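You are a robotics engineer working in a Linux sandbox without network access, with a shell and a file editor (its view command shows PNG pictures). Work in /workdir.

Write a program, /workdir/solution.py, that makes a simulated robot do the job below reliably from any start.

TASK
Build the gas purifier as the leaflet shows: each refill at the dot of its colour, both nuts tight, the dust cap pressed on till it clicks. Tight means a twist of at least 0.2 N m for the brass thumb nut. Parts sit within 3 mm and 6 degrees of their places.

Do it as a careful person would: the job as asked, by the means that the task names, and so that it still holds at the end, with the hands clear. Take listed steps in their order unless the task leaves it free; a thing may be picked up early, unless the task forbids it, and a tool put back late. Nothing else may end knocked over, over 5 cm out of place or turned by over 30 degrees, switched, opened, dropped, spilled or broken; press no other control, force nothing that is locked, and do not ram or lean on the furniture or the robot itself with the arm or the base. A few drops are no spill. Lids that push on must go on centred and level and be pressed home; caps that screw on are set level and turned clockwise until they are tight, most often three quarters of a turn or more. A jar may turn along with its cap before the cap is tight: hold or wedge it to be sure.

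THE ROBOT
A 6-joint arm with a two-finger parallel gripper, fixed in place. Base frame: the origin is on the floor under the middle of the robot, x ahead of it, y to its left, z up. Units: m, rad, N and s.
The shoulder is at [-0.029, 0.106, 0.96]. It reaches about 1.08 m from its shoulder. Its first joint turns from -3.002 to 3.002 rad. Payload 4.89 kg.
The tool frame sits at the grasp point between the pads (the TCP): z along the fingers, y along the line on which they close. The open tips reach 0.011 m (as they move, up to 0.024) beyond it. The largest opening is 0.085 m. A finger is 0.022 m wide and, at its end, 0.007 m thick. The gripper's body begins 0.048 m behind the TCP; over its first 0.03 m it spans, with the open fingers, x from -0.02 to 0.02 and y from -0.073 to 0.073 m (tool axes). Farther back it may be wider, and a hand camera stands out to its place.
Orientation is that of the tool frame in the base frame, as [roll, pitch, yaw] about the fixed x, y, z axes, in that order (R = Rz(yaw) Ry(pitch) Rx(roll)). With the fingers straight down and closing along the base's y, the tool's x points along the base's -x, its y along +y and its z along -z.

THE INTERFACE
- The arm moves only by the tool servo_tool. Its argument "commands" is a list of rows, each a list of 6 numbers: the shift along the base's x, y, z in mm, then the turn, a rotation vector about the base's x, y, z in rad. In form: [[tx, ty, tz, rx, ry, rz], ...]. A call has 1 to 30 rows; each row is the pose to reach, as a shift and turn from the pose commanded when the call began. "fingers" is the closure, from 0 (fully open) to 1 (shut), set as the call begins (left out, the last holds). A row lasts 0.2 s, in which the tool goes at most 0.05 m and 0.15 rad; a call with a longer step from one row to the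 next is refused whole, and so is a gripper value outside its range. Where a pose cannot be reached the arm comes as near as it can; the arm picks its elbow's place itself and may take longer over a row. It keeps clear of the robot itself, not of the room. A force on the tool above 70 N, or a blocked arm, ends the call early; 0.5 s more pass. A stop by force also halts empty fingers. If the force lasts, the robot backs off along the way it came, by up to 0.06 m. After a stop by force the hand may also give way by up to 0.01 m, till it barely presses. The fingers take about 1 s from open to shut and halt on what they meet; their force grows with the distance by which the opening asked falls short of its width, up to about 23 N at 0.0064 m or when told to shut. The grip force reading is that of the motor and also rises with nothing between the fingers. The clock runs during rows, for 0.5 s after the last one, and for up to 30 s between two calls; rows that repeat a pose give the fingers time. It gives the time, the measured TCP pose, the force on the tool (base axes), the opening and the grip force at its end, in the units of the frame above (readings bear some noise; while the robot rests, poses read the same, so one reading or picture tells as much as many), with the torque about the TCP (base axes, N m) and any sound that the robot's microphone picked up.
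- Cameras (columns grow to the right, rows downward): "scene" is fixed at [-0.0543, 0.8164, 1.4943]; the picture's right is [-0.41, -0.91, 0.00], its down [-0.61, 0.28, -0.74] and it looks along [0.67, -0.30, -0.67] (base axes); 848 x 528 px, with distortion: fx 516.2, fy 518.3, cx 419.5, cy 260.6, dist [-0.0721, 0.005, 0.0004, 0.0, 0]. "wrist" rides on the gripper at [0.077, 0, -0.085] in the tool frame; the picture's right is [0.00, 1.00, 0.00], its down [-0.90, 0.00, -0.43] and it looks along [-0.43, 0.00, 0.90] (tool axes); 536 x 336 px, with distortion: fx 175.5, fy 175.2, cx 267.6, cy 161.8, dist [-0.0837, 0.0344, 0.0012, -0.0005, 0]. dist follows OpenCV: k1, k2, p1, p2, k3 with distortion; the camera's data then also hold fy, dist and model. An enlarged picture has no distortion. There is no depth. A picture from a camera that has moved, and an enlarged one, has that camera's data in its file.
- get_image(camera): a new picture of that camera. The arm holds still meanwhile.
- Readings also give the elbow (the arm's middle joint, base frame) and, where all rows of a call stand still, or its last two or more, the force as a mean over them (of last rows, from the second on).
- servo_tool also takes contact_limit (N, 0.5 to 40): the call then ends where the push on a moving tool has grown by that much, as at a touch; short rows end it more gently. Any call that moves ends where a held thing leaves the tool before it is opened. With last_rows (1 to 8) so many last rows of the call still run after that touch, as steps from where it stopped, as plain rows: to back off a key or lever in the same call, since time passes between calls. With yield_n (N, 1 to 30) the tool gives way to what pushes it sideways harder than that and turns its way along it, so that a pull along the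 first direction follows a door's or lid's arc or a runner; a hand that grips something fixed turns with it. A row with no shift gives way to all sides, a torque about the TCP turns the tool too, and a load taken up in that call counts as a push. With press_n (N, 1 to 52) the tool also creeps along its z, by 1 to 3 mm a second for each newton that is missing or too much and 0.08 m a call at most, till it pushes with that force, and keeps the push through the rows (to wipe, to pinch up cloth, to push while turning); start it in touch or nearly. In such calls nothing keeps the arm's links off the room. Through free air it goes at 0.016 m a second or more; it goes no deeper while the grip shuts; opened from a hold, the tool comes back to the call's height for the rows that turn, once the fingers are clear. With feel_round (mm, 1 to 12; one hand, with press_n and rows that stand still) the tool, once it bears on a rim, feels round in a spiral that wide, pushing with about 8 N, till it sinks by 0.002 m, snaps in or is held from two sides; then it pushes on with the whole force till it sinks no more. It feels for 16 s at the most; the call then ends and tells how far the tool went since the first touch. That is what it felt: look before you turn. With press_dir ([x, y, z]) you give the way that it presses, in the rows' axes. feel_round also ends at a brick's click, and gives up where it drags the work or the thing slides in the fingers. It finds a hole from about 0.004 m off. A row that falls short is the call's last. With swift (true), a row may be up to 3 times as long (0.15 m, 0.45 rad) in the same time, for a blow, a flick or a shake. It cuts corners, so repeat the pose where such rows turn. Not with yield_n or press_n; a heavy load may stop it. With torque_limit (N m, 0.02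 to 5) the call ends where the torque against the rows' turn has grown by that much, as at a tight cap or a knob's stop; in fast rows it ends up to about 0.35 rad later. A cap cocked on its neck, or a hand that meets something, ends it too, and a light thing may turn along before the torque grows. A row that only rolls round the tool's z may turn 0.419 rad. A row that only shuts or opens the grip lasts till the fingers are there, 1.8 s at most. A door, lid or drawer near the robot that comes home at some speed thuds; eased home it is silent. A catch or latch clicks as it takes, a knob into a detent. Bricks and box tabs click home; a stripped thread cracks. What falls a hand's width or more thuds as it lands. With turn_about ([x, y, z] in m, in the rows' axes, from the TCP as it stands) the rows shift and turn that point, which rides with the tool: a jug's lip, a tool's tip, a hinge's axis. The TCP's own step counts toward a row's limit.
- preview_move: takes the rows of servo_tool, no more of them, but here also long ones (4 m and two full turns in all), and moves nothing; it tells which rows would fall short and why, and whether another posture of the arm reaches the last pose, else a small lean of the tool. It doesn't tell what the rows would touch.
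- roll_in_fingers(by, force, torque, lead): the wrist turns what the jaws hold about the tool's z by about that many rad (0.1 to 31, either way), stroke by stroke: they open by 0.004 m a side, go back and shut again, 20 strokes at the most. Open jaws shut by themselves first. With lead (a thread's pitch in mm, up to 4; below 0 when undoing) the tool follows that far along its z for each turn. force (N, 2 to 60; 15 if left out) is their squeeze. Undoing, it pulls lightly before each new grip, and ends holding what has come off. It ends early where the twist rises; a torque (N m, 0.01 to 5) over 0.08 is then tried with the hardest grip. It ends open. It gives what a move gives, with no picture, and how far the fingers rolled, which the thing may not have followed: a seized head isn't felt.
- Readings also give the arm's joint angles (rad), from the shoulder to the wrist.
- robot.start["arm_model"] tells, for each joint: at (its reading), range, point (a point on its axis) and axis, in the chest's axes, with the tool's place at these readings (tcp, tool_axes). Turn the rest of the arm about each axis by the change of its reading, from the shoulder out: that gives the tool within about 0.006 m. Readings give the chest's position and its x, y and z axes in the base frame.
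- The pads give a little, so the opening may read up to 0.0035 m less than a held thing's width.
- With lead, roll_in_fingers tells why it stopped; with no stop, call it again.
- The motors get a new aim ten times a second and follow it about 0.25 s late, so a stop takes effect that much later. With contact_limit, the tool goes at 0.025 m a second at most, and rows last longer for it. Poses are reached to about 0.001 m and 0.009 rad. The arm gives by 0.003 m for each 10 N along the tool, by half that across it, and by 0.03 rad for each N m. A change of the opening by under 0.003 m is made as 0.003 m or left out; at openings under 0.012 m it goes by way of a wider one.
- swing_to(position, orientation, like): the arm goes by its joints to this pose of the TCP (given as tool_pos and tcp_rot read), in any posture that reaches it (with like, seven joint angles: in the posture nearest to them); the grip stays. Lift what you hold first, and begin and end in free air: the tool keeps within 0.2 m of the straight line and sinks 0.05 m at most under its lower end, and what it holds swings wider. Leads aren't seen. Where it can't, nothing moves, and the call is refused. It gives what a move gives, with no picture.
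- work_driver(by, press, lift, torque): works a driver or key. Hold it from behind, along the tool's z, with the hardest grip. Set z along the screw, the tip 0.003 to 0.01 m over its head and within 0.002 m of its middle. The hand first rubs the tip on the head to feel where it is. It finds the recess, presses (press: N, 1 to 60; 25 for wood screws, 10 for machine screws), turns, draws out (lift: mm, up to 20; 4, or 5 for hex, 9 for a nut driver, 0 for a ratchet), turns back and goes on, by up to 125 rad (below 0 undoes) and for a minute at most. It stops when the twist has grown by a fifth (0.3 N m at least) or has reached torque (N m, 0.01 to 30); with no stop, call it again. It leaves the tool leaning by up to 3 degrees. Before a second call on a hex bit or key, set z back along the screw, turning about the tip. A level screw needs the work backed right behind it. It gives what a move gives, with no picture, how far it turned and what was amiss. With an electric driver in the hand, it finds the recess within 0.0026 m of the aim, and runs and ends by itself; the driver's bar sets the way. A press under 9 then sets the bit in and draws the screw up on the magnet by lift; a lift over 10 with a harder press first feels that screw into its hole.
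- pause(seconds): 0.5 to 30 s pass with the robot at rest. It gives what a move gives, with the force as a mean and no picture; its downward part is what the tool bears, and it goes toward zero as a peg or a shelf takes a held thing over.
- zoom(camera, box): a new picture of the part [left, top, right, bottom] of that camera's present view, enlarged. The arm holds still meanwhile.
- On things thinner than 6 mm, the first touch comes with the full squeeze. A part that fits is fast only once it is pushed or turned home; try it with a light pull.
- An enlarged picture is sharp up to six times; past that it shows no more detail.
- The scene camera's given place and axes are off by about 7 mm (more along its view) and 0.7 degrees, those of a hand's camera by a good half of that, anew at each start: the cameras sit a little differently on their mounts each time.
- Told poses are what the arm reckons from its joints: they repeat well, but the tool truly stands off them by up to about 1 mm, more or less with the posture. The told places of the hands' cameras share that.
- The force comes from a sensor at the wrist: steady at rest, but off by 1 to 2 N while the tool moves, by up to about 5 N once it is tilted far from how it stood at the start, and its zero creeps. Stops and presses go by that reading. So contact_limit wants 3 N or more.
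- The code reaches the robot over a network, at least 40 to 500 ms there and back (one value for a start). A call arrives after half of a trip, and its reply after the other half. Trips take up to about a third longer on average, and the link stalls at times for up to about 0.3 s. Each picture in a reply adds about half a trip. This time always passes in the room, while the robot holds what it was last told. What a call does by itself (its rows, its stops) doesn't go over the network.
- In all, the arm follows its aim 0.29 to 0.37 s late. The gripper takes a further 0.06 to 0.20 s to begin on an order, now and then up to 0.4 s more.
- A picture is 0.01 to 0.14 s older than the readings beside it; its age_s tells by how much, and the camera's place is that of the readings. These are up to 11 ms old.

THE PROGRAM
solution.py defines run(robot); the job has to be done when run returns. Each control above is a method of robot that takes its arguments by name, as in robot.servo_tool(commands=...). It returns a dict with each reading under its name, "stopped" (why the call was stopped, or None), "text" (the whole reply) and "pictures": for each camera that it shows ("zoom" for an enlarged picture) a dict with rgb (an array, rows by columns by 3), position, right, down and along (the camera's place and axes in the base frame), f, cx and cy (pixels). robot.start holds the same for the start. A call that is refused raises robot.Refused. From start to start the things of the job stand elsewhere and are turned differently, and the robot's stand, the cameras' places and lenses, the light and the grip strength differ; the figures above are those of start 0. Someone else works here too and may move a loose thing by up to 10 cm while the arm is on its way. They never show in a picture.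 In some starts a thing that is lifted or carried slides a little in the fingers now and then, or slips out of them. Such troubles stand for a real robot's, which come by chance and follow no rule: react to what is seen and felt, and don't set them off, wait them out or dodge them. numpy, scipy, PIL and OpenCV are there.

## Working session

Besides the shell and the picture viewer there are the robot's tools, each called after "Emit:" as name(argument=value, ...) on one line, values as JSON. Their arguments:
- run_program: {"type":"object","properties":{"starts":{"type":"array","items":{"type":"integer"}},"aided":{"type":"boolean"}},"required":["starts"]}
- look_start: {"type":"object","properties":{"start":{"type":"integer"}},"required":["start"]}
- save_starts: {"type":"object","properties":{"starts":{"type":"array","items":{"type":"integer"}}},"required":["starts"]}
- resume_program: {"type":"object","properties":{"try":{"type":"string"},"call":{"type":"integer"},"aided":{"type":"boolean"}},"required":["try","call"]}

Start 0 reads:
t: 0.0
tool_pos: [0.2632, 0.3453, 1.0066]
tcp_rot: [-3.142, 0.002, -3.138]
contact_force: [0.0, 0.0, 0.0]
torque: [0.0, 0.0, 0.0]
opening: 0.085
grasp_force: 0.1
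joint angles: [0.698, -0.222, 0.0, 2.121, 1.899, 1.573, 0.695]
elbow: [-0.0159, -0.0551, 1.3752]
chest position: [-0.0002, 0.0, 0.96]
chest axes: [[1.0, 0.0004, 0.0], [-0.0004, 1.0, 0.0], [0.0, 0.0, 1.0]]
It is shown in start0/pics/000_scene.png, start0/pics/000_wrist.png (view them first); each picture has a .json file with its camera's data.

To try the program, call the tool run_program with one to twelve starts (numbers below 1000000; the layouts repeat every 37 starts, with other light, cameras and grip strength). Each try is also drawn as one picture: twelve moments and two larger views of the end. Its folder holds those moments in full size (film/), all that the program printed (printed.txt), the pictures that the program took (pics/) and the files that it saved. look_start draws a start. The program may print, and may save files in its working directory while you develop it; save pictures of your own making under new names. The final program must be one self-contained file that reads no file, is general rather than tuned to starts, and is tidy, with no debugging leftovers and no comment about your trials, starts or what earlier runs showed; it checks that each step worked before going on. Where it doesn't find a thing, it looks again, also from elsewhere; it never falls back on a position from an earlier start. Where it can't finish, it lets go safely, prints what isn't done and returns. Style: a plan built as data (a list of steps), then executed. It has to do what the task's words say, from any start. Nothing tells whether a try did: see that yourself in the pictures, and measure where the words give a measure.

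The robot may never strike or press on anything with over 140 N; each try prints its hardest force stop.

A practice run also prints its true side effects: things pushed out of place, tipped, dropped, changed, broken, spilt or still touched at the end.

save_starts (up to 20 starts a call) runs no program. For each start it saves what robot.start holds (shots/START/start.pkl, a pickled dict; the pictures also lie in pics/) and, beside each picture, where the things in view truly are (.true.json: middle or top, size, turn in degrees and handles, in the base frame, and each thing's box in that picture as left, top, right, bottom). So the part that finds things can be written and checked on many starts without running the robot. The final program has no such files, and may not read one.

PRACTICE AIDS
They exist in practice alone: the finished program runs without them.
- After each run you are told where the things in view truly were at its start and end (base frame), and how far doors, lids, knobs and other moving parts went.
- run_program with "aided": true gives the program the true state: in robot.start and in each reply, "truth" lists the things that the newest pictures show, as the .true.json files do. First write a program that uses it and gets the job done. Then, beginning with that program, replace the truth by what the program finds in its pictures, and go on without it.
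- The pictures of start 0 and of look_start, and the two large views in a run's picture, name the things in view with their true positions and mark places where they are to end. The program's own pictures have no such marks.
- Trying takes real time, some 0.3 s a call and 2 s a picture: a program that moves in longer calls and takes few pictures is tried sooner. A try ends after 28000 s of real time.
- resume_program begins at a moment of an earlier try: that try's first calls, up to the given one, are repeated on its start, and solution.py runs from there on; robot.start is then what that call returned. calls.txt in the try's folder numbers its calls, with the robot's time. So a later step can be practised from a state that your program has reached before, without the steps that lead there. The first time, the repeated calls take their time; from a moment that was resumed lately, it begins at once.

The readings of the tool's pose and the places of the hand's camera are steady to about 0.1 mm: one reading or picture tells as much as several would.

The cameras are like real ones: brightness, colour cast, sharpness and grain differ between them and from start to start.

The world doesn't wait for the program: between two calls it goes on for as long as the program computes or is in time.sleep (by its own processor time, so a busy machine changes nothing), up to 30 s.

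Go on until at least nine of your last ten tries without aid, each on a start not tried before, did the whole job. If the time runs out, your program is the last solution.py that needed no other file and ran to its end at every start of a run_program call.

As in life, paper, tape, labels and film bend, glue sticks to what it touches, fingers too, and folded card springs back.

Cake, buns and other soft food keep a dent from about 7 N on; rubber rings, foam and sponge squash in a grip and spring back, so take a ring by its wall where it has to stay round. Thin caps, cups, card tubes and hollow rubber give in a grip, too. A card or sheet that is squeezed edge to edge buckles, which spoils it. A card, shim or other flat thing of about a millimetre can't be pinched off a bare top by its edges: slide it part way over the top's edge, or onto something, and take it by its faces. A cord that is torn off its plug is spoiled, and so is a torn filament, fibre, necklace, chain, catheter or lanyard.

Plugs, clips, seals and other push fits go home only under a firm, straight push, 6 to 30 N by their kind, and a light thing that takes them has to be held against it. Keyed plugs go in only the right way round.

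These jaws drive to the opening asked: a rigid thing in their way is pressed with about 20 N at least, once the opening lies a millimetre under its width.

```bash
cd /workdir; ls -laR . | head -50; cat start0/pics/*.json; nproc; free -g; python3 -c "import cv2, numpy, scipy; print(cv2.__version__, numpy.__version__, scipy.__version__)"
```

```text
.:
total 16
drwxr-xr-x  4 agent agent 4096 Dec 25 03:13 .
drwxr-xr-x 22 root  root  4096 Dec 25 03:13 ..
drwxr-xr-x  2 agent agent 4096 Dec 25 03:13 pics
drwxr-xr-x  3 agent agent 4096 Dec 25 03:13 start0

./pics:
total 8
drwxr-xr-x 2 agent agent 4096 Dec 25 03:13 .
drwxr-xr-x 4 agent agent 4096 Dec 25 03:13 ..

./start0:
total 12
drwxr-xr-x 3 agent agent 4096 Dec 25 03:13 .
drwxr-xr-x 4 agent agent 4096 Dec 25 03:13 ..
drwxr-xr-x 2 agent agent 4096 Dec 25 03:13 pics

./start0/pics:
total 916
drwxr-xr-x 2 agent agent   4096 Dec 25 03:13 .
drwxr-xr-x 3 agent agent   4096 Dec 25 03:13 ..
-rw-r--r-- 1 agent agent    273 Jan  1  1970 000_scene.json
-rw-r--r-- 1 agent agent 667196 Jan  1  1970 000_scene.png
-rw-r--r-- 1 agent agent    274 Jan  1  1970 000_wrist.json
-rw-r--r-- 1 agent agent 252163 Jan  1  1970 000_wrist.png
{"position": [-0.0543, 0.8164, 1.4943], "right": [-0.4118, -0.9113, 0.0], "down": [-0.6142, 0.2776, -0.7387], "along": [0.6732, -0.3042, -0.674], "f": 516.2, "cx": 419.5, "cy": 260.6, "fy": 518.3, "dist": [-0.0721, 0.005, 0.0004, 0.0, 0], "model": "radial", "age_s": 0.033}{"position": [0.1874, 0.3443, 1.0905], "right": [-0.0029, 1.0, 0.0011], "down": [0.9025, 0.0021, 0.4307], "along": [0.4307, 0.0022, -0.9025], "f": 175.5, "cx": 267.6, "cy": 161.8, "fy": 175.2, "dist": [-0.0837, 0.0344, 0.0012, -0.0005, 0], "model": "radial", "age_s": 0.028}2
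               total        used        free      shared  buff/cache   available
Mem:               3           0           3           0           0           3
Swap:              0           0           0
4.12.0 2.3.5 1.16.1
```

View /workdir/start0/pics/000_scene.png

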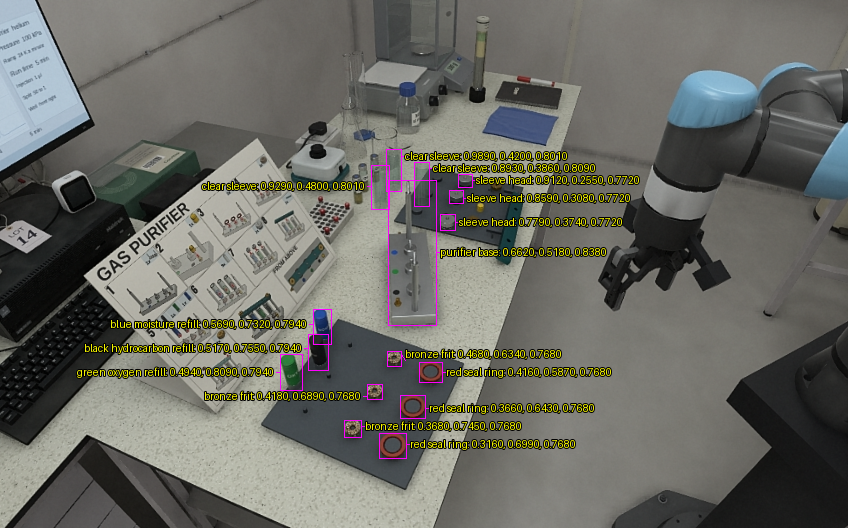

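View /workdir/start0/pics/000_wrist.png

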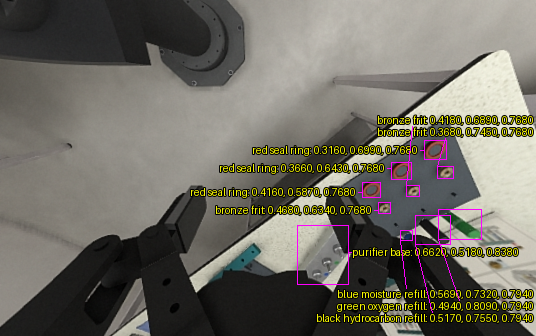

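Emit:
save_starts(starts=[0,1,2,3,4,5,6,7,8,9,10,11,12,13,14,15,16,17,18,19])

```text
shots/0: start.pkl, pics/000_scene.true.json, pics/000_wrist.true.json
shots/1: start.pkl, pics/000_scene.true.json, pics/000_wrist.true.json
shots/2: start.pkl, pics/000_scene.true.json, pics/000_wrist.true.json
shots/3: start.pkl, pics/000_scene.true.json, pics/000_wrist.true.json
shots/4: start.pkl, pics/000_scene.true.json, pics/000_wrist.true.json
shots/5: start.pkl, pics/000_scene.true.json, pics/000_wrist.true.json
shots/6: start.pkl, pics/000_scene.true.json, pics/000_wrist.true.json
shots/7: start.pkl, pics/000_scene.true.json, pics/000_wrist.true.json
shots/8: start.pkl, pics/000_scene.true.json, pics/000_wrist.true.json
shots/9: start.pkl, pics/000_scene.true.json, pics/000_wrist.true.json
shots/10: start.pkl, pics/000_scene.true.json, pics/000_wrist.true.json
shots/11: start.pkl, pics/000_scene.true.json, pics/000_wrist.true.json
shots/12: start.pkl, pics/000_scene.true.json, pics/000_wrist.true.json
shots/13: start.pkl, pics/000_scene.true.json, pics/000_wrist.true.json
shots/14: start.pkl, pics/000_scene.true.json, pics/000_wrist.true.json
shots/15: start.pkl, pics/000_scene.true.json, pics/000_wrist.true.json
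shots/16: start.pkl, pics/000_scene.true.json, pics/000_wrist.true.json
shots/17: start.pkl, pics/000_scene.true.json, pics/000_wrist.true.json
shots/18: start.pkl, pics/000_scene.true.json, pics/000_wrist.true.json
shots/19: start.pkl, pics/000_scene.true.json, pics/000_wrist.true.json
```

```bash
cd /workdir; ls -R shots | head -40; ls pics | head; cat shots/0/*scene*.true.json 2>/dev/null | head -100
```

```text
shots:
0
1
10
11
12
13
14
15
16
17
18
19
2
3
4
5
6
7
8
9

shots/0:
pics
start.pkl

shots/0/pics:
000_scene.json
000_scene.png
000_scene.true.json
000_wrist.json
000_wrist.png
000_wrist.true.json

shots/1:
pics
start.pkl

shots/1/pics:
000_scene.json
```

```bash
cd /workdir; cat shots/0/pics/000_scene.true.json; echo; cat shots/0/pics/000_wrist.true.json; echo; python3 -c "
import pickle
d=pickle.load(open('shots/0/start.pkl','rb'))
for k,v in d.items():
    if k=='pictures':
        for c,p in v.items(): print(c,{a:(b if a!='rgb' else b.shape) for a,b in p.items()})
    else: print(k,repr(v))
"
```

```text
{"time_s": 0.0, "things": [{"name": "purifier base", "centre": [0.662, 0.518, 0.838], "size": [0.265, 0.086, 0.175], "yaw": 160.0, "tilt": 0, "foot_top_z": [0.75, 0.925], "box": [388, 180, 436, 325]}, {"name": "red seal ring", "centre": [0.316, 0.699, 0.768], "size": [0.04, 0.04, 0.005], "yaw": -48.0, "tilt": 0, "foot_top_z": [0.766, 0.771], "box": [379, 433, 406, 458]}, {"name": "bronze frit", "centre": [0.368, 0.745, 0.768], "size": [0.025, 0.024, 0.009], "yaw": -48.0, "tilt": 0, "foot_top_z": [0.764, 0.773], "box": [344, 420, 361, 437]}, {"name": "blue moisture refill", "centre": [0.569, 0.732, 0.794], "size": [0.024, 0.024, 0.072], "yaw": -38.0, "tilt": 0, "foot_top_z": [0.758, 0.83], "box": [313, 309, 331, 344]}, {"name": "clear sleeve", "centre": [0.893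, 0.386, 0.809], "size": [0.036, 0.036, 0.103], "yaw": 33.0, "tilt": 0, "foot_top_z": [0.758, 0.861], "box": [414, 162, 429, 206]}, {"name": "sleeve head", "centre": [0.779, 0.374, 0.772], "size": [0.036, 0.036, 0.028], "yaw": 81.0, "tilt": 0, "foot_top_z": [0.758, 0.786], "box": [440, 214, 455, 230]}, {"name": "red seal ring", "centre": [0.366, 0.643, 0.768], "size": [0.04, 0.04, 0.005], "yaw": -48.0, "tilt": 0, "foot_top_z": [0.766, 0.771], "box": [400, 395, 425, 418]}, {"name": "bronze frit", "centre": [0.418, 0.689, 0.768], "size": [0.025, 0.024, 0.009], "yaw": -48.0, "tilt": 0, "foot_top_z": [0.764, 0.773], "box": [367, 384, 382, 399]}, {"name": "green oxygen refill", "centre": [0.494, 0.809, 0.794], "size": [0.024, 0.024, 0.072], "yaw": -31.0, "tilt": 0, "foot_top_z": [0.758, 0.83], "box": [280, 354, 302, 390]}, {"name": "clear sleeve", "centre": [0.989, 0.42, 0.801], "size": [0.036, 0.036, 0.103], "yaw": 163.0, "tilt": 0, "foot_top_z": [0.75, 0.853], "box": [386, 149, 401, 191]}, {"name": "sleeve head", "centre": [0.859, 0.308, 0.772], "size": [0.036, 0.036, 0.028], "yaw": -45.0, "tilt": 0, "foot_top_z": [0.758, 0.786], "box": [449, 190, 463, 203]}, {"name": "red seal ring", "centre": [0.416, 0.587, 0.768], "size": [0.04, 0.04, 0.005], "yaw": -48.0, "tilt": 0, "foot_top_z": [0.766, 0.771], "box": [419, 362, 442, 382]}, {"name": "bronze frit", "centre": [0.468, 0.634, 0.768], "size": [0.025, 0.024, 0.009], "yaw": -48.0, "tilt": 0, "foot_top_z": [0.764, 0.773], "box": [387, 351, 401, 366]}, {"name": "black hydrocarbon refill", "centre": [0.517, 0.755, 0.794], "size": [0.024, 0.024, 0.072], "yaw": 144.0, "tilt": 0, "foot_top_z": [0.758, 0.83], "box": [308, 334, 328, 370]}, {"name": "clear sleeve", "centre": [0.929, 0.48, 0.801], "size": [0.036, 0.036, 0.103], "yaw":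 -27.0, "tilt": 0, "foot_top_z": [0.75, 0.853], "box": [371, 165, 389, 209]}, {"name": "sleeve head", "centre": [0.912, 0.255, 0.772], "size": [0.036, 0.036, 0.028], "yaw": -45.0, "tilt": 0, "foot_top_z": [0.758, 0.786], "box": [458, 174, 472, 187]}]}
{"time_s": 0.0, "things": [{"name": "purifier base", "centre": [0.662, 0.518, 0.838], "size": [0.265, 0.086, 0.175], "yaw": 160.0, "tilt": 0, "foot_top_z": [0.75, 0.925], "box": [297, 225, 348, 284]}, {"name": "red seal ring", "centre": [0.316, 0.699, 0.768], "size": [0.04, 0.04, 0.005], "yaw": -48.0, "tilt": 0, "foot_top_z": [0.766, 0.771], "box": [424, 140, 446, 159]}, {"name": "bronze frit", "centre": [0.368, 0.745, 0.768], "size": [0.025, 0.024, 0.009], "yaw": -48.0, "tilt": 0, "foot_top_z": [0.764, 0.773], "box": [437, 166, 453, 178]}, {"name": "blue moisture refill", "centre": [0.569, 0.732, 0.794], "size": [0.024, 0.024, 0.072], "yaw": -38.0, "tilt": 0, "foot_top_z": [0.758, 0.83], "box": [400, 230, 412, 240]}, {"name": "clear sleeve", "centre": [0.893, 0.386, 0.809], "size": [0.036, 0.036, 0.103], "yaw": 33.0, "tilt": 0, "foot_top_z": [0.758, 0.861]}, {"name": "sleeve head", "centre": [0.779, 0.374, 0.772], "size": [0.036, 0.036, 0.028], "yaw": 81.0, "tilt": 0, "foot_top_z": [0.758, 0.786]}, {"name": "red seal ring", "centre": [0.366, 0.643, 0.768], "size": [0.04, 0.04, 0.005], "yaw": -48.0, "tilt": 0, "foot_top_z": [0.766, 0.771], "box": [391, 162, 411, 179]}, {"name": "bronze frit", "centre": [0.418, 0.689, 0.768], "size": [0.025, 0.024, 0.009], "yaw": -48.0, "tilt": 0, "foot_top_z": [0.764, 0.773], "box": [406, 185, 419, 196]}, {"name": "green oxygen refill", "centre": [0.494, 0.809, 0.794], "size": [0.024, 0.024, 0.072], "yaw": -31.0, "tilt": 0, "foot_top_z": [0.758, 0.83], "box": [438, 209, 481, 239]}, {"name":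 "clear sleeve", "centre": [0.989, 0.42, 0.801], "size": [0.036, 0.036, 0.103], "yaw": 163.0, "tilt": 0, "foot_top_z": [0.75, 0.853]}, {"name": "sleeve head", "centre": [0.859, 0.308, 0.772], "size": [0.036, 0.036, 0.028], "yaw": -45.0, "tilt": 0, "foot_top_z": [0.758, 0.786]}, {"name": "red seal ring", "centre": [0.416, 0.587, 0.768], "size": [0.04, 0.04, 0.005], "yaw": -48.0, "tilt": 0, "foot_top_z": [0.766, 0.771], "box": [362, 182, 380, 197]}, {"name": "bronze frit", "centre": [0.468, 0.634, 0.768], "size": [0.025, 0.024, 0.009], "yaw": -48.0, "tilt": 0, "foot_top_z": [0.764, 0.773], "box": [378, 202, 390, 213]}, {"name": "black hydrocarbon refill", "centre": [0.517, 0.755, 0.794], "size": [0.024, 0.024, 0.072], "yaw": 144.0, "tilt": 0, "foot_top_z": [0.758, 0.83], "box": [415, 215, 450, 244]}, {"name": "clear sleeve", "centre": [0.929, 0.48, 0.801], "size": [0.036, 0.036, 0.103], "yaw": -27.0, "tilt": 0, "foot_top_z": [0.75, 0.853]}, {"name": "sleeve head", "centre": [0.912, 0.255, 0.772], "size": [0.036, 0.036, 0.028], "yaw": -45.0, "tilt": 0, "foot_top_z": [0.758, 0.786]}]}
stopped None
text 't: 0.0\ntool_pos: [0.2632, 0.3453, 1.0066]\ntcp_rot: [-3.142, 0.002, -3.138]\ncontact_force: [0.0, 0.0, 0.0]\ntorque: [0.0, 0.0, 0.0]\nopening: 0.085\ngrasp_force: 0.1\njoint angles: [0.698, -0.222, 0.0, 2.121, 1.899, 1.573, 0.695]\nelbow: [-0.0159, -0.0551, 1.3752]\nchest position: [-0.0002, 0.0, 0.96]\nchest axes: [[1.0, 0.0004, 0.0], [-0.0004, 1.0, 0.0], [0.0, 0.0, 1.0]]'
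t 0.0
tool_pos [0.2632, 0.3453, 1.0066]
tcp_rot [-3.142, 0.002, -3.138]
contact_force [0.0, 0.0, 0.0]
torque [0.0, 0.0, 0.0]
opening 0.085
grasp_force 0.1
joint angles [0.698, -0.222, 0.0, 2.121, 1.899, 1.573, 0.695]
elbow [-0.0159, -0.0551, 1.3752]
chest position [-0.0002, 0.0, 0.96]
chest axes [[1.0, 0.0004, 0.0], [-0.0004, 1.0, 0.0], [0.0, 0.0, 1.0]]
scene {'position': array([-0.0543,  0.8164,  1.4943]), 'right': array([-0.4118, -0.9113,  0.    ]), 'down': array([-0.6142,  0.2776, -0.7387]), 'along': array([ 0.6732, -0.3042, -0.674 ]), 'f': 516.2, 'cx': 419.5, 'cy': 260.6, 'fy': 518.3, 'dist': array([-0.0721,  0.005 ,  0.0004,  0.    ,  0.    ]), 'model': 'radial', 'age_s': 0.033, 'rgb': (528, 848, 3)}
wrist {'position': array([0.1874, 0.3443, 1.0905]), 'right': array([-0.0029,  1.    ,  0.0011]), 'down': array([0.9025, 0.0021, 0.4307]), 'along': array([ 0.4307,  0.0022, -0.9025]), 'f': 175.5, 'cx': 267.6, 'cy': 161.8, 'fy': 175.2, 'dist': array([-0.0837,  0.0344,  0.0012, -0.0005,  0.    ]), 'model': 'radial', 'age_s': 0.028, 'rgb': (336, 536, 3)}
arm_model {'at': [0.69778, -0.22253, 0.0, 2.12075, 1.89927, 1.57184, 0.69534], 'range': [[-2.96706, 2.96706], [-1.65806, 1.95477], [0.0, 0.0], [0.03491, 2.86234], [-1.15192, 4.76475], [-2.96706, 2.96706], [-3.05433, 3.05433]], 'point': [[0.06, 0.0, 0.0], [-0.0287, 0.1057, 0.0], [-0.0287, 0.1057, 0.0], [-0.0163, -0.0549, 0.4145], [0.2681, 0.1836, 0.2884], [0.1864, 0.2809, 0.2884], [0.2632, 0.3451, 0.1885]], 'axis': [[0.0, 0.0, 1.0], [-0.6426, 0.7662, 0.0], [0.0, 0.0, 0.0], [-0.6426, 0.7662, 0.0], [0.6426, -0.7662, 0.0], [-0.7662, -0.6426, -0.0009], [0.0014, -0.0003, -1.0]], 'slides': [False, False, False, False, False, False, False], 'tcp': [0.2634, 0.3451, 0.0465], 'tool_axes': [[-1.0, -0.0026, -0.0014], [-0.0026, 1.0, -0.0003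], [0.0014, -0.0003, -1.0]]}
```

```bash
cd /workdir; mkdir -p v; python3 -c "
import cv2, numpy as np
ims=[cv2.imread(f'shots/{i}/pics/000_scene.png') for i in range(20)]
for k in range(0,20,4):
    a=ims[k:k+4]
    cv2.imwrite(f'v/m{k}.png',np.vstack([np.hstack(a[:2]),np.hstack(a[2:])]))
"
```

```text
(no output)
```

View /workdir/v/m0.png

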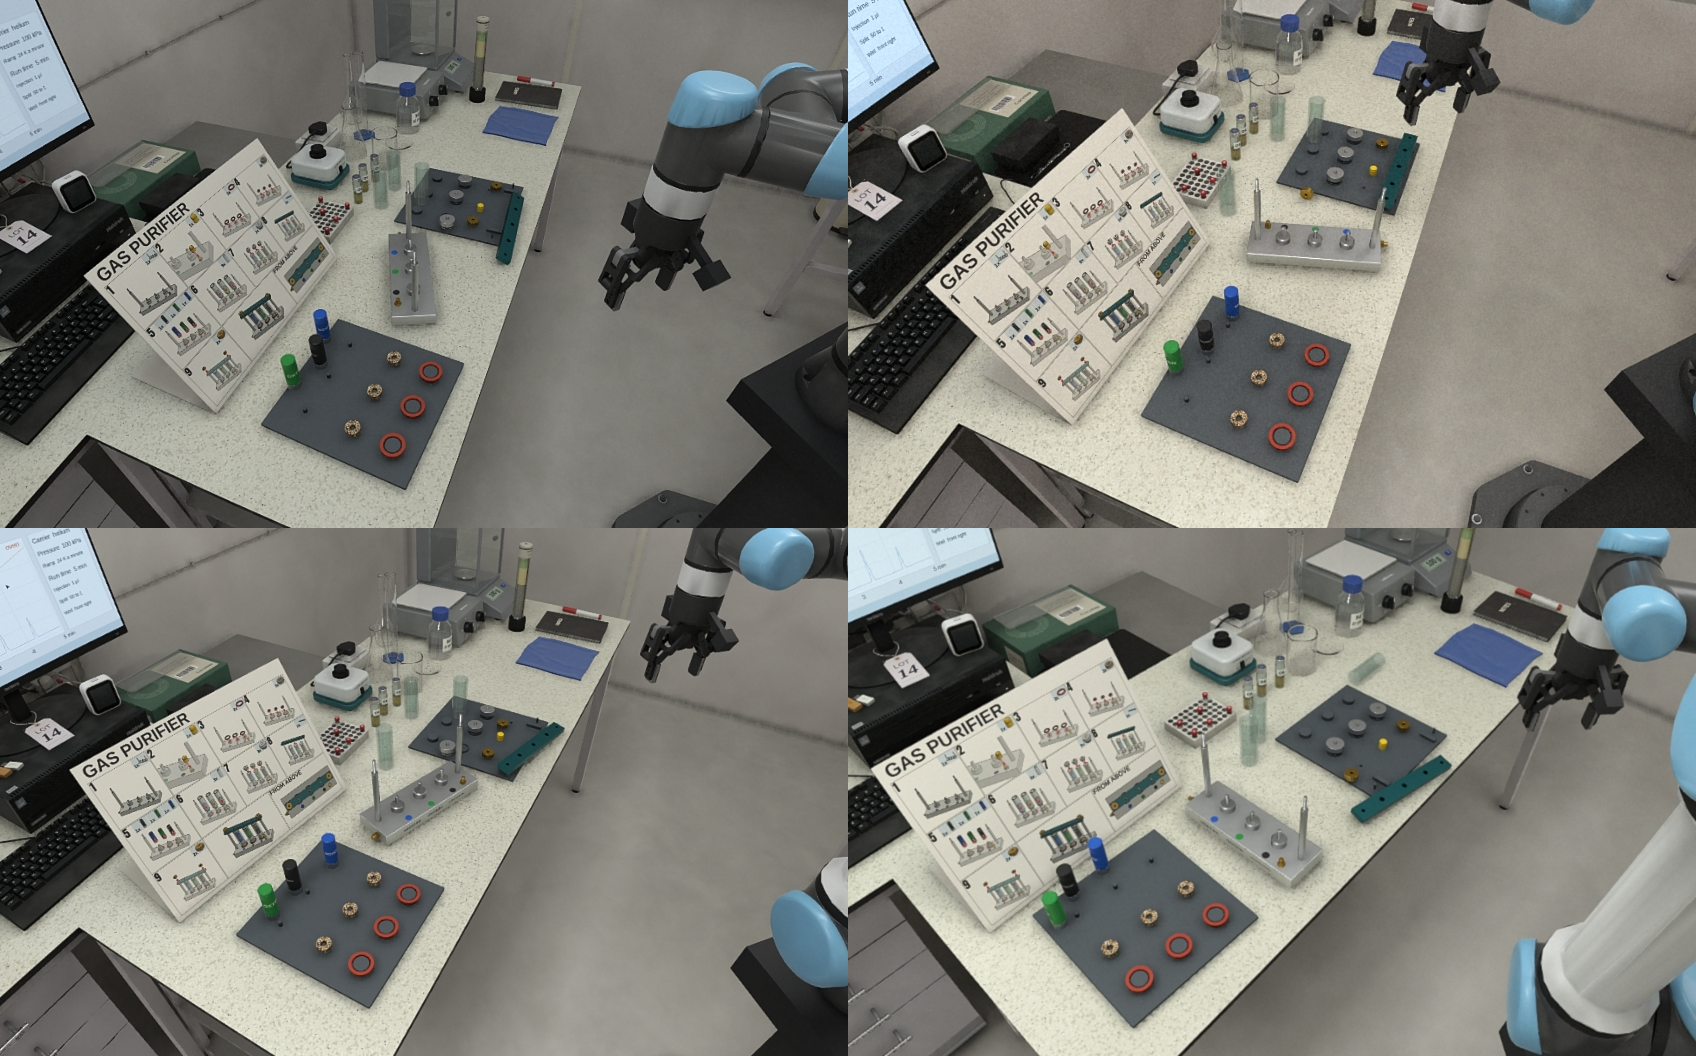

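View /workdir/v/m4.png

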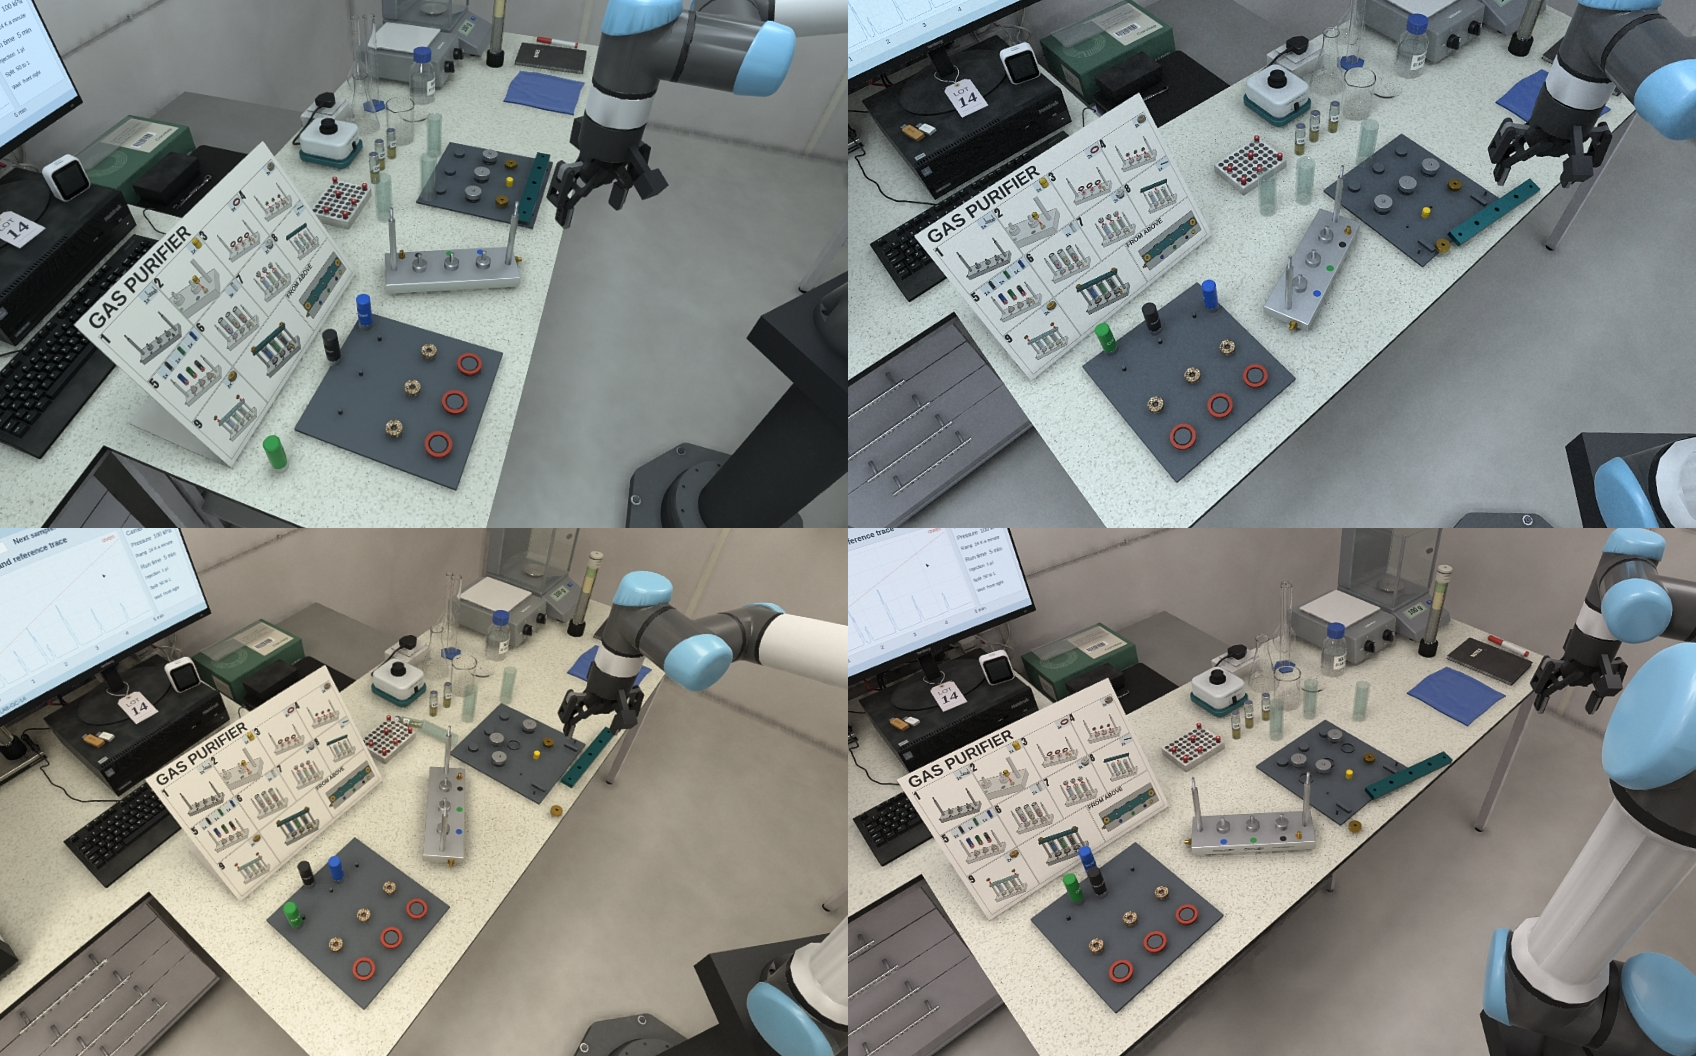

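View /workdir/v/m8.png

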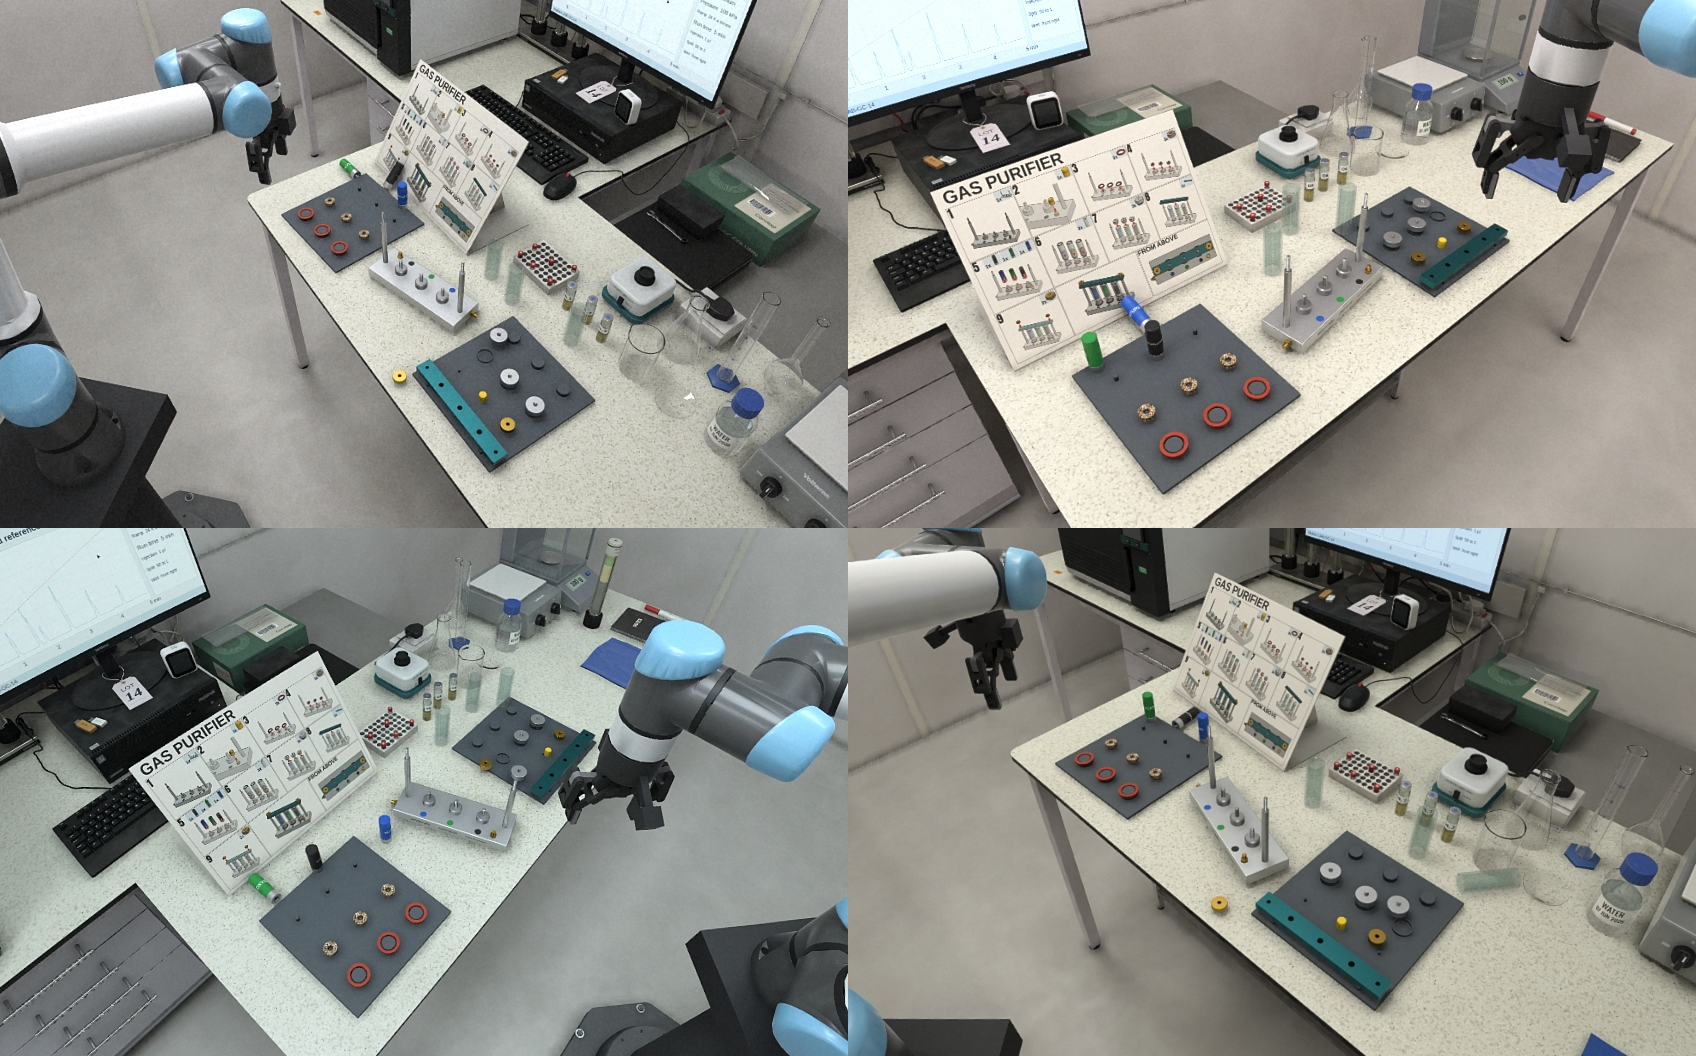

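Emit:
save_starts(starts=[20,21,22,23,24,25,26,27,28,29,30,31,32,33,34,35,36])

```text
shots/20: start.pkl, pics/000_scene.true.json, pics/000_wrist.true.json
shots/21: start.pkl, pics/000_scene.true.json, pics/000_wrist.true.json
shots/22: start.pkl, pics/000_scene.true.json, pics/000_wrist.true.json
shots/23: start.pkl, pics/000_scene.true.json, pics/000_wrist.true.json
shots/24: start.pkl, pics/000_scene.true.json, pics/000_wrist.true.json
shots/25: start.pkl, pics/000_scene.true.json, pics/000_wrist.true.json
shots/26: start.pkl, pics/000_scene.true.json, pics/000_wrist.true.json
shots/27: start.pkl, pics/000_scene.true.json, pics/000_wrist.true.json
shots/28: start.pkl, pics/000_scene.true.json, pics/000_wrist.true.json
shots/29: start.pkl, pics/000_scene.true.json, pics/000_wrist.true.json
shots/30: start.pkl, pics/000_scene.true.json, pics/000_wrist.true.json
shots/31: start.pkl, pics/000_scene.true.json, pics/000_wrist.true.json
shots/32: start.pkl, pics/000_scene.true.json, pics/000_wrist.true.json
shots/33: start.pkl, pics/000_scene.true.json, pics/000_wrist.true.json
shots/34: start.pkl, pics/000_scene.true.json, pics/000_wrist.true.json
shots/35: start.pkl, pics/000_scene.true.json, pics/000_wrist.true.json
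shots/36: start.pkl, pics/000_scene.true.json, pics/000_wrist.true.json
```

```bash
cd /workdir; python3 -c "
import json,pickle,numpy as np
for i in range(37):
    T={}
    for c in ('scene','wrist'):
        d=json.load(open(f'shots/{i}/pics/000_{c}.true.json'))
        for t in d['things']: T[(t['name'],tuple(t['centre']))]=t
    s=pickle.load(open(f'shots/{i}/start.pkl','rb'))
    b=[t for t in T.values() if t['name']=='purifier base'][0]
    print(i,len(T),'base',b['centre'],b['yaw'],'sh',np.round(s['arm_model']['point'][0],3),s['chest position'],'tool',s['tool_pos'],np.round(s['tcp_rot'][2],2), 'cam',s['pictures']['scene']['position'])
    for t in T.values():
        if t['tilt']>2: print('     ',t['name'],t['centre'],t['size'],t['yaw'],t['tilt'],t['foot_top_z'],{k:v for k,v in t.items() if k not in('name','centre','size','yaw','tilt','foot_top_z','box')})
"
```

```text
0 16 base [0.662, 0.518, 0.838] 160.0 sh [0.06 0.   0.  ] [-0.0002, 0.0, 0.96] tool [0.2632, 0.3453, 1.0066] -3.14 cam [-0.0543  0.8164  1.4943]
1 16 base [0.61, 0.444, 0.838] 62.0 sh [0.06 0.   0.  ] [-0.0002, 0.0001, 0.9601] tool [0.5751, 0.2761, 1.0472] 3.14 cam [-5.0000e-04  8.0400e-01  1.5701e+00]
2 16 base [0.656, 0.51, 0.838] -65.0 sh [0.06 0.   0.  ] [-0.0001, -0.0001, 0.96] tool [0.5563, 0.0687, 1.0469] -3.14 cam [-0.1056  0.732   1.5156]
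3 16 base [0.536, 0.47, 0.838] -135.0 sh [0.06 0.   0.  ] [-0.0, -0.0, 0.9599] tool [0.5105, 0.0011, 1.01] -3.14 cam [-0.1844  0.4846  1.586 ]
      clear sleeve [1.001, 0.178, 0.768] [0.036, 0.036, 0.103] -134.0 90 [0.745, 0.791] {}
4 16 base [0.52, 0.537, 0.838] 68.0 sh [0.06 0.   0.  ] [0.0001, -0.0001, 0.9599] tool [0.315, 0.4442, 1.0313] -3.14 cam [-0.1187  0.9194  1.5257]
5 16 base [0.472, 0.536, 0.838] -24.0 sh [0.06 0.   0.  ] [0.0, -0.0, 0.9601] tool [0.4229, 0.2445, 1.071] -3.14 cam [-0.1622  0.5828  1.6727]
6 16 base [0.551, 0.553, 0.838] -11.0 sh [0.06 0.   0.  ] [-0.0001, 0.0, 0.9599] tool [0.5405, 0.2841, 1.0071] -3.14 cam [-0.066   0.6868  1.6115]
      clear sleeve [0.809, 0.532, 0.767] [0.036, 0.036, 0.103] -40.0 90 [0.745, 0.789] {}
7 16 base [0.534, 0.521, 0.838] -86.0 sh [0.06 0.   0.  ] [-0.0, 0.0, 0.9599] tool [0.5594, -0.0386, 1.0698] 3.14 cam [-0.211   0.4748  1.634 ]
8 16 base [0.583, 0.506, 0.838] 150.0 sh [0.06 0.   0.  ] [-0.0, 0.0001, 0.96] tool [0.2856, 0.5055, 1.0686] -3.14 cam [ 0.747  -0.3938  1.8214]
      green oxygen refill [0.306, 0.888, 0.762] [0.024, 0.024, 0.072] 48.0 90 [0.75, 0.774] {}
      black hydrocarbon refill [0.435, 0.856, 0.784] [0.024, 0.024, 0.072] 138.0 42 [0.75, 0.819] {}
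9 16 base [0.602, 0.531, 0.838] -35.0 sh [0.06 0.   0.  ] [0.0002, 0.0, 0.9601] tool [0.4645, 0.3004, 1.0944] 3.14 cam [-0.1724  0.5771  1.4879]
      blue moisture refill [0.533, 0.844, 0.771] [0.024, 0.024, 0.072] -75.0 74 [0.746, 0.797] {}
10 16 base [0.475, 0.538, 0.838] -116.0 sh [0.06 0.   0.  ] [-0.0, -0.0001, 0.9599] tool [0.2634, 0.3546, 1.0383] -3.14 cam [-0.138   0.6521  1.6188]
      green oxygen refill [0.33, 0.919, 0.762] [0.024, 0.024, 0.072] -44.0 90 [0.745, 0.778] {}
11 16 base [0.464, 0.527, 0.838] -64.0 sh [0.06 0.   0.  ] [0.0001, -0.0001, 0.9599] tool [0.0723, 0.6152, 1.0136] -3.14 cam [ 0.4894 -0.2552  1.5463]
      black hydrocarbon refill [0.35, 0.879, 0.762] [0.024, 0.024, 0.072] -38.0 90 [0.746, 0.778] {}
      clear sleeve [0.903, 0.374, 0.768] [0.036, 0.036, 0.103] -85.0 90 [0.749, 0.787] {}
12 16 base [0.611, -0.119, 0.838] -21.0 sh [0.06 0.   0.  ] [-0.0001, 0.0, 0.9599] tool [0.5312, -0.1362, 1.056] -3.14 cam [0.1751 0.4613 1.5936]
13 16 base [0.465, 0.466, 0.838] -105.0 sh [0.06 0.   0.  ] [0.0, 0.0, 0.96] tool [0.5189, 0.2112, 1.0168] 3.14 cam [-0.2464  0.7103  1.5556]
      clear sleeve [0.853, 0.356, 0.767] [0.036, 0.036, 0.103] -41.0 90 [0.742, 0.793] {}
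14 16 base [0.622, 0.541, 0.838] -45.0 sh [0.06 0.   0.  ] [-0.0001, -0.0001, 0.9599] tool [0.2553, 0.4668, 1.0143] -3.14 cam [ 0.492  -0.264   1.3844]
      blue moisture refill [0.614, 0.726, 0.762] [0.024, 0.024, 0.072] -98.0 90 [0.745, 0.778] {}
      green oxygen refill [0.347, 0.913, 0.762] [0.024, 0.024, 0.072] 42.0 90 [0.745, 0.779] {}
      clear sleeve [0.953, 0.477, 0.767] [0.036, 0.036, 0.103] 135.0 90 [0.745, 0.789] {}
15 16 base [0.543, 0.381, 0.838] 13.0 sh [0.06 0.   0.  ] [-0.0, -0.0002, 0.96] tool [0.4371, 0.1972, 1.0095] -3.14 cam [-0.2738  0.8012  1.8358]
      clear sleeve [0.902, 0.32, 0.767] [0.036, 0.036, 0.103] -58.0 90 [0.745, 0.789] {}
      clear sleeve [0.924, 0.268, 0.767] [0.036, 0.036, 0.103] 142.0 90 [0.745, 0.789] {}
16 16 base [0.62, 0.51, 0.838] -106.0 sh [0.06 0.   0.  ] [0.0002, -0.0001, 0.96] tool [0.5262, 0.2949, 1.0711] -3.14 cam [-0.09    0.7303  1.4188]
17 16 base [0.546, 0.479, 0.838] -51.0 sh [0.06 0.   0.  ] [-0.0001, -0.0001, 0.9599] tool [0.3301, 0.3422, 1.0589] 3.14 cam [-0.0239  0.8203  1.6175]
      black hydrocarbon refill [0.448, 0.8, 0.762] [0.024, 0.024, 0.072] 143.0 90 [0.746, 0.778] {}
18 16 base [0.546, 0.534, 0.838] 46.0 sh [0.06 0.   0.  ] [0.0, 0.0, 0.96] tool [0.3116, 0.3157, 1.0933] -3.14 cam [-0.1127  0.826   1.5963]
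19 16 base [0.666, 0.464, 0.838] -46.0 sh [0.06 0.   0.  ] [-0.0, 0.0001, 0.9599] tool [0.5373, 0.3541, 1.102] 3.14 cam [ 0.6782 -0.2968  1.5198]
20 16 base [0.601, 0.468, 0.838] -34.0 sh [0.06 0.   0.  ] [0.0001, -0.0001, 0.9599] tool [0.5118, 0.098, 1.0798] -3.14 cam [-0.3566  0.7542  1.7502]
      green oxygen refill [0.514, 0.799, 0.762] [0.024, 0.024, 0.072] -44.0 90 [0.745, 0.779] {}
21 16 base [0.574, 0.488, 0.838] -18.0 sh [0.06 0.   0.  ] [-0.0001, 0.0, 0.96] tool [0.1841, 0.4274, 1.0382] 3.14 cam [-0.0142  0.5433  1.6524]
      blue moisture refill [0.487, 0.811, 0.764] [0.024, 0.024, 0.072] 132.0 87 [0.747, 0.781] {}
22 16 base [0.499, 0.502, 0.838] -54.0 sh [0.06 0.   0.  ] [-0.0, -0.0001, 0.96] tool [0.2849, 0.4392, 1.0767] 3.14 cam [ 0.5195 -0.401   1.8523]
      blue moisture refill [0.511, 0.682, 0.762] [0.024, 0.024, 0.072] 52.0 90 [0.748, 0.776] {}
      clear sleeve [0.839, 0.435, 0.768] [0.036, 0.036, 0.103] -46.0 90 [0.745, 0.792] {}
23 16 base [0.578, 0.427, 0.838] -55.0 sh [0.06 0.   0.  ] [-0.0, -0.0001, 0.96] tool [0.0667, 0.4557, 1.0593] -3.14 cam [ 0.6646 -0.4116  1.4544]
      clear sleeve [0.958, 0.32, 0.768] [0.036, 0.036, 0.103] -37.0 90 [0.744, 0.793] {}
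24 16 base [0.494, 0.573, 0.838] -44.0 sh [0.06 0.   0.  ] [-0.0001, 0.0, 0.9601] tool [-0.0216, 0.5917, 1.0105] 3.14 cam [ 0.7873 -0.244   1.5175]
      blue moisture refill [0.477, 0.754, 0.762] [0.024, 0.024, 0.072] 97.0 90 [0.745, 0.778] {}
      black hydrocarbon refill [0.402, 0.838, 0.767] [0.024, 0.024, 0.072] -60.0 82 [0.745, 0.788] {}
25 16 base [0.539, 0.53, 0.838] 58.0 sh [0.06 0.   0.  ] [-0.0001, -0.0001, 0.9601] tool [0.1736, 0.4903, 1.1039] -3.14 cam [ 0.5836 -0.1806  1.6578]
      blue moisture refill [0.511, 0.796, 0.771] [0.024, 0.024, 0.072] 92.0 74 [0.746, 0.795] {}
26 16 base [0.534, 0.463, 0.838] -22.0 sh [0.06 0.   0.  ] [0.0001, -0.0, 0.9599] tool [0.532, 0.1764, 1.0888] -3.14 cam [-0.0566  0.7888  1.6396]
27 16 base [0.649, 0.503, 0.838] -49.0 sh [0.06 0.   0.  ] [0.0002, -0.0001, 0.9598] tool [0.186, 0.534, 1.0184] -3.14 cam [0.0194 0.587  1.6412]
      clear sleeve [1.05, 0.214, 0.767] [0.036, 0.036, 0.103] 48.0 90 [0.742, 0.793] {}
28 16 base [0.594, 0.452, 0.838] -45.0 sh [0.06 0.   0.  ] [0.0, 0.0002, 0.9598] tool [0.0558, 0.6368, 1.0437] 3.14 cam [ 0.5704 -0.1778  1.7241]
29 16 base [0.584, 0.469, 0.838] -134.0 sh [0.06 0.   0.  ] [0.0001, -0.0001, 0.96] tool [0.5547, -0.0416, 1.016] -3.14 cam [-0.3987  0.8828  1.7649]
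      black hydrocarbon refill [0.413, 0.727, 0.762] [0.024, 0.024, 0.072] 135.0 90 [0.748, 0.776] {}
30 16 base [0.667, 0.456, 0.838] -28.0 sh [0.06 0.   0.  ] [0.0001, -0.0001, 0.9602] tool [0.3978, 0.2264, 1.0254] -3.14 cam [ 0.8411 -0.3742  1.3758]
31 16 base [0.461, 0.466, 0.838] -135.0 sh [0.06 0.   0.  ] [0.0003, 0.0001, 0.96] tool [0.139, 0.4226, 1.0039] -3.14 cam [ 0.6727 -0.3907  1.4576]
      green oxygen refill [0.308, 0.857, 0.773] [0.024, 0.024, 0.072] -28.0 70 [0.745, 0.801] {}
      clear sleeve [0.851, 0.165, 0.767] [0.036, 0.036, 0.103] -139.0 90 [0.745, 0.789] {}
32 16 base [0.544, 0.518, 0.838] -111.0 sh [0.06 0.   0.  ] [-0.0, -0.0002, 0.9601] tool [0.5337, 0.1717, 1.0133] -3.14 cam [-0.3829  0.6255  1.8228]
      clear sleeve [0.669, 0.535, 0.767] [0.036, 0.036, 0.103] 50.0 90 [0.745, 0.789] {}
33 16 base [0.504, 0.561, 0.838] 39.0 sh [0.06 0.   0.  ] [0.0, -0.0002, 0.96] tool [0.187, 0.4238, 1.0805] -3.14 cam [ 0.7766 -0.1576  1.4727]
      blue moisture refill [0.492, 0.787, 0.769] [0.024, 0.024, 0.072] 129.0 78 [0.745, 0.792] {}
34 16 base [0.539, 0.523, 0.838] -47.0 sh [0.06 0.   0.  ] [0.0, -0.0001, 0.9598] tool [-0.0203, 0.5797, 1.0637] 3.14 cam [ 0.6533 -0.3187  1.3935]
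35 16 base [0.591, 0.535, 0.838] -44.0 sh [0.06 0.   0.  ] [0.0002, -0.0, 0.96] tool [0.3498, 0.3411, 1.0732] -3.14 cam [ 0.6905 -0.2657  1.459 ]
36 16 base [0.546, 0.474, 0.838] 71.0 sh [0.06 0.   0.  ] [0.0, 0.0001, 0.96] tool [0.5246, 0.1973, 1.0547] 3.14 cam [-0.3683  0.8769  1.7609]
```

```bash
cd /workdir; cat > solution.py <<'E'
import numpy as np, cv2
def run(robot):
    def z(name,box):
        r=robot.zoom(camera='scene',box=box)
        p=r['pictures']['zoom']
        print(name,{k:(v if k!='rgb' else v.shape) for k,v in p.items()}, r['t'])
    z('leaf',[70,90,400,380])
    z('a',[80,150,230,270])
    z('b',[170,110,320,230])
    z('c',[110,240,260,360])
    z('d',[230,190,380,310])
    z('base',[400,190,560,370])
    z('mat2',[470,170,680,310])
    z('mat1',[210,290,470,500])
    print(robot.start.get('truth'))
E
```

```text
(no output)
```

Emit:
run_program(starts=[9], aided=true)

```text
start 9: the program crashed; ended at 0 s after 1 calls; force stops 0; side effects: none; picture: runs/003_start9/film.png
truly, at the start (base frame, m): purifier base middle [0.602, 0.531, 0.838], turned -35.0 degrees; red seal ring middle [0.29, 0.735, 0.768], turned -45.0 degrees; bronze frit middle [0.339, 0.785, 0.768], turned -45.0 degrees; blue moisture refill middle [0.533, 0.844, 0.771], turned -75.0 degrees; clear sleeve middle [0.816, 0.489, 0.809], turned 45.0 degrees; sleeve head middle [0.771, 0.396, 0.772], turned -45.0 degrees; red seal ring middle [0.343, 0.682, 0.768], turned -45.0 degrees; bronze frit middle [0.392, 0.732, 0.768], turned -45.0 degrees; green oxygen refill middle [0.424, 0.885, 0.794], turned 138.0 degrees; clear sleeve middle [0.816, 0.598, 0.801], turned 167.0 degrees; sleeve head middle [0.824, 0.343, 0.772], turned -45.0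 degrees; red seal ring middle [0.396, 0.629, 0.768], turned -45.0 degrees; bronze frit middle [0.445, 0.679, 0.768], turned -45.0 degrees; black hydrocarbon refill middle [0.456, 0.795, 0.794], turned -45.0 degrees; clear sleeve middle [0.688, 0.625, 0.801], turned 161.0 degrees; sleeve head middle [0.897, 0.324, 0.772], turned 92.0 degrees
truly, at the end (base frame, m): purifier base middle [0.602, 0.531, 0.838], turned -35.0 degrees; red seal ring middle [0.29, 0.735, 0.768], turned -45.0 degrees; bronze frit middle [0.339, 0.785, 0.768], turned -45.0 degrees; blue moisture refill middle [0.533, 0.844, 0.771], turned -75.0 degrees; clear sleeve middle [0.816, 0.489, 0.809], turned 45.0 degrees; sleeve head middle [0.771, 0.396, 0.772], turned -45.0 degrees; red seal ring middle [0.343, 0.682, 0.768], turned -45.0 degrees; bronze frit middle [0.392, 0.732, 0.768], turned -45.0 degrees; green oxygen refill middle [0.424, 0.885, 0.794], turned 138.0 degrees; clear sleeve middle [0.816, 0.598, 0.801], turned 167.0 degrees; sleeve head middle [0.824, 0.343, 0.772], turned -45.0 degrees; red seal ring middle [0.396, 0.629, 0.768], turned -45.0 degrees; bronze frit middle [0.445, 0.679, 0.768], turned -45.0 degrees; black hydrocarbon refill middle [0.456, 0.795, 0.794], turned -45.0 degrees; clear sleeve middle [0.688, 0.625, 0.801], turned 161.0 degrees; sleeve head middle [0.897, 0.324, 0.772], turned 92.0 degrees
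Traceback (most recent call last):
  File "solution.py", line 7, in run
    z('leaf',[70,90,400,380])
    ~^^^^^^^^^^^^^^^^^^^^^^^^
  File "solution.py", line 6, in z
    print(name,{k:(v if k!='rgb' else v.shape) for k,v in p.items()}, r['t'])
                                                                      ~^^^^^
KeyError: 't'
```

```bash
cd /workdir; sed -i "s/, r\['t'\])/, r.keys(), r['text'])/" solution.py; sed -i "s/print(robot.start.get('truth'))/pass/" solution.py
```

```text
(no output)
```

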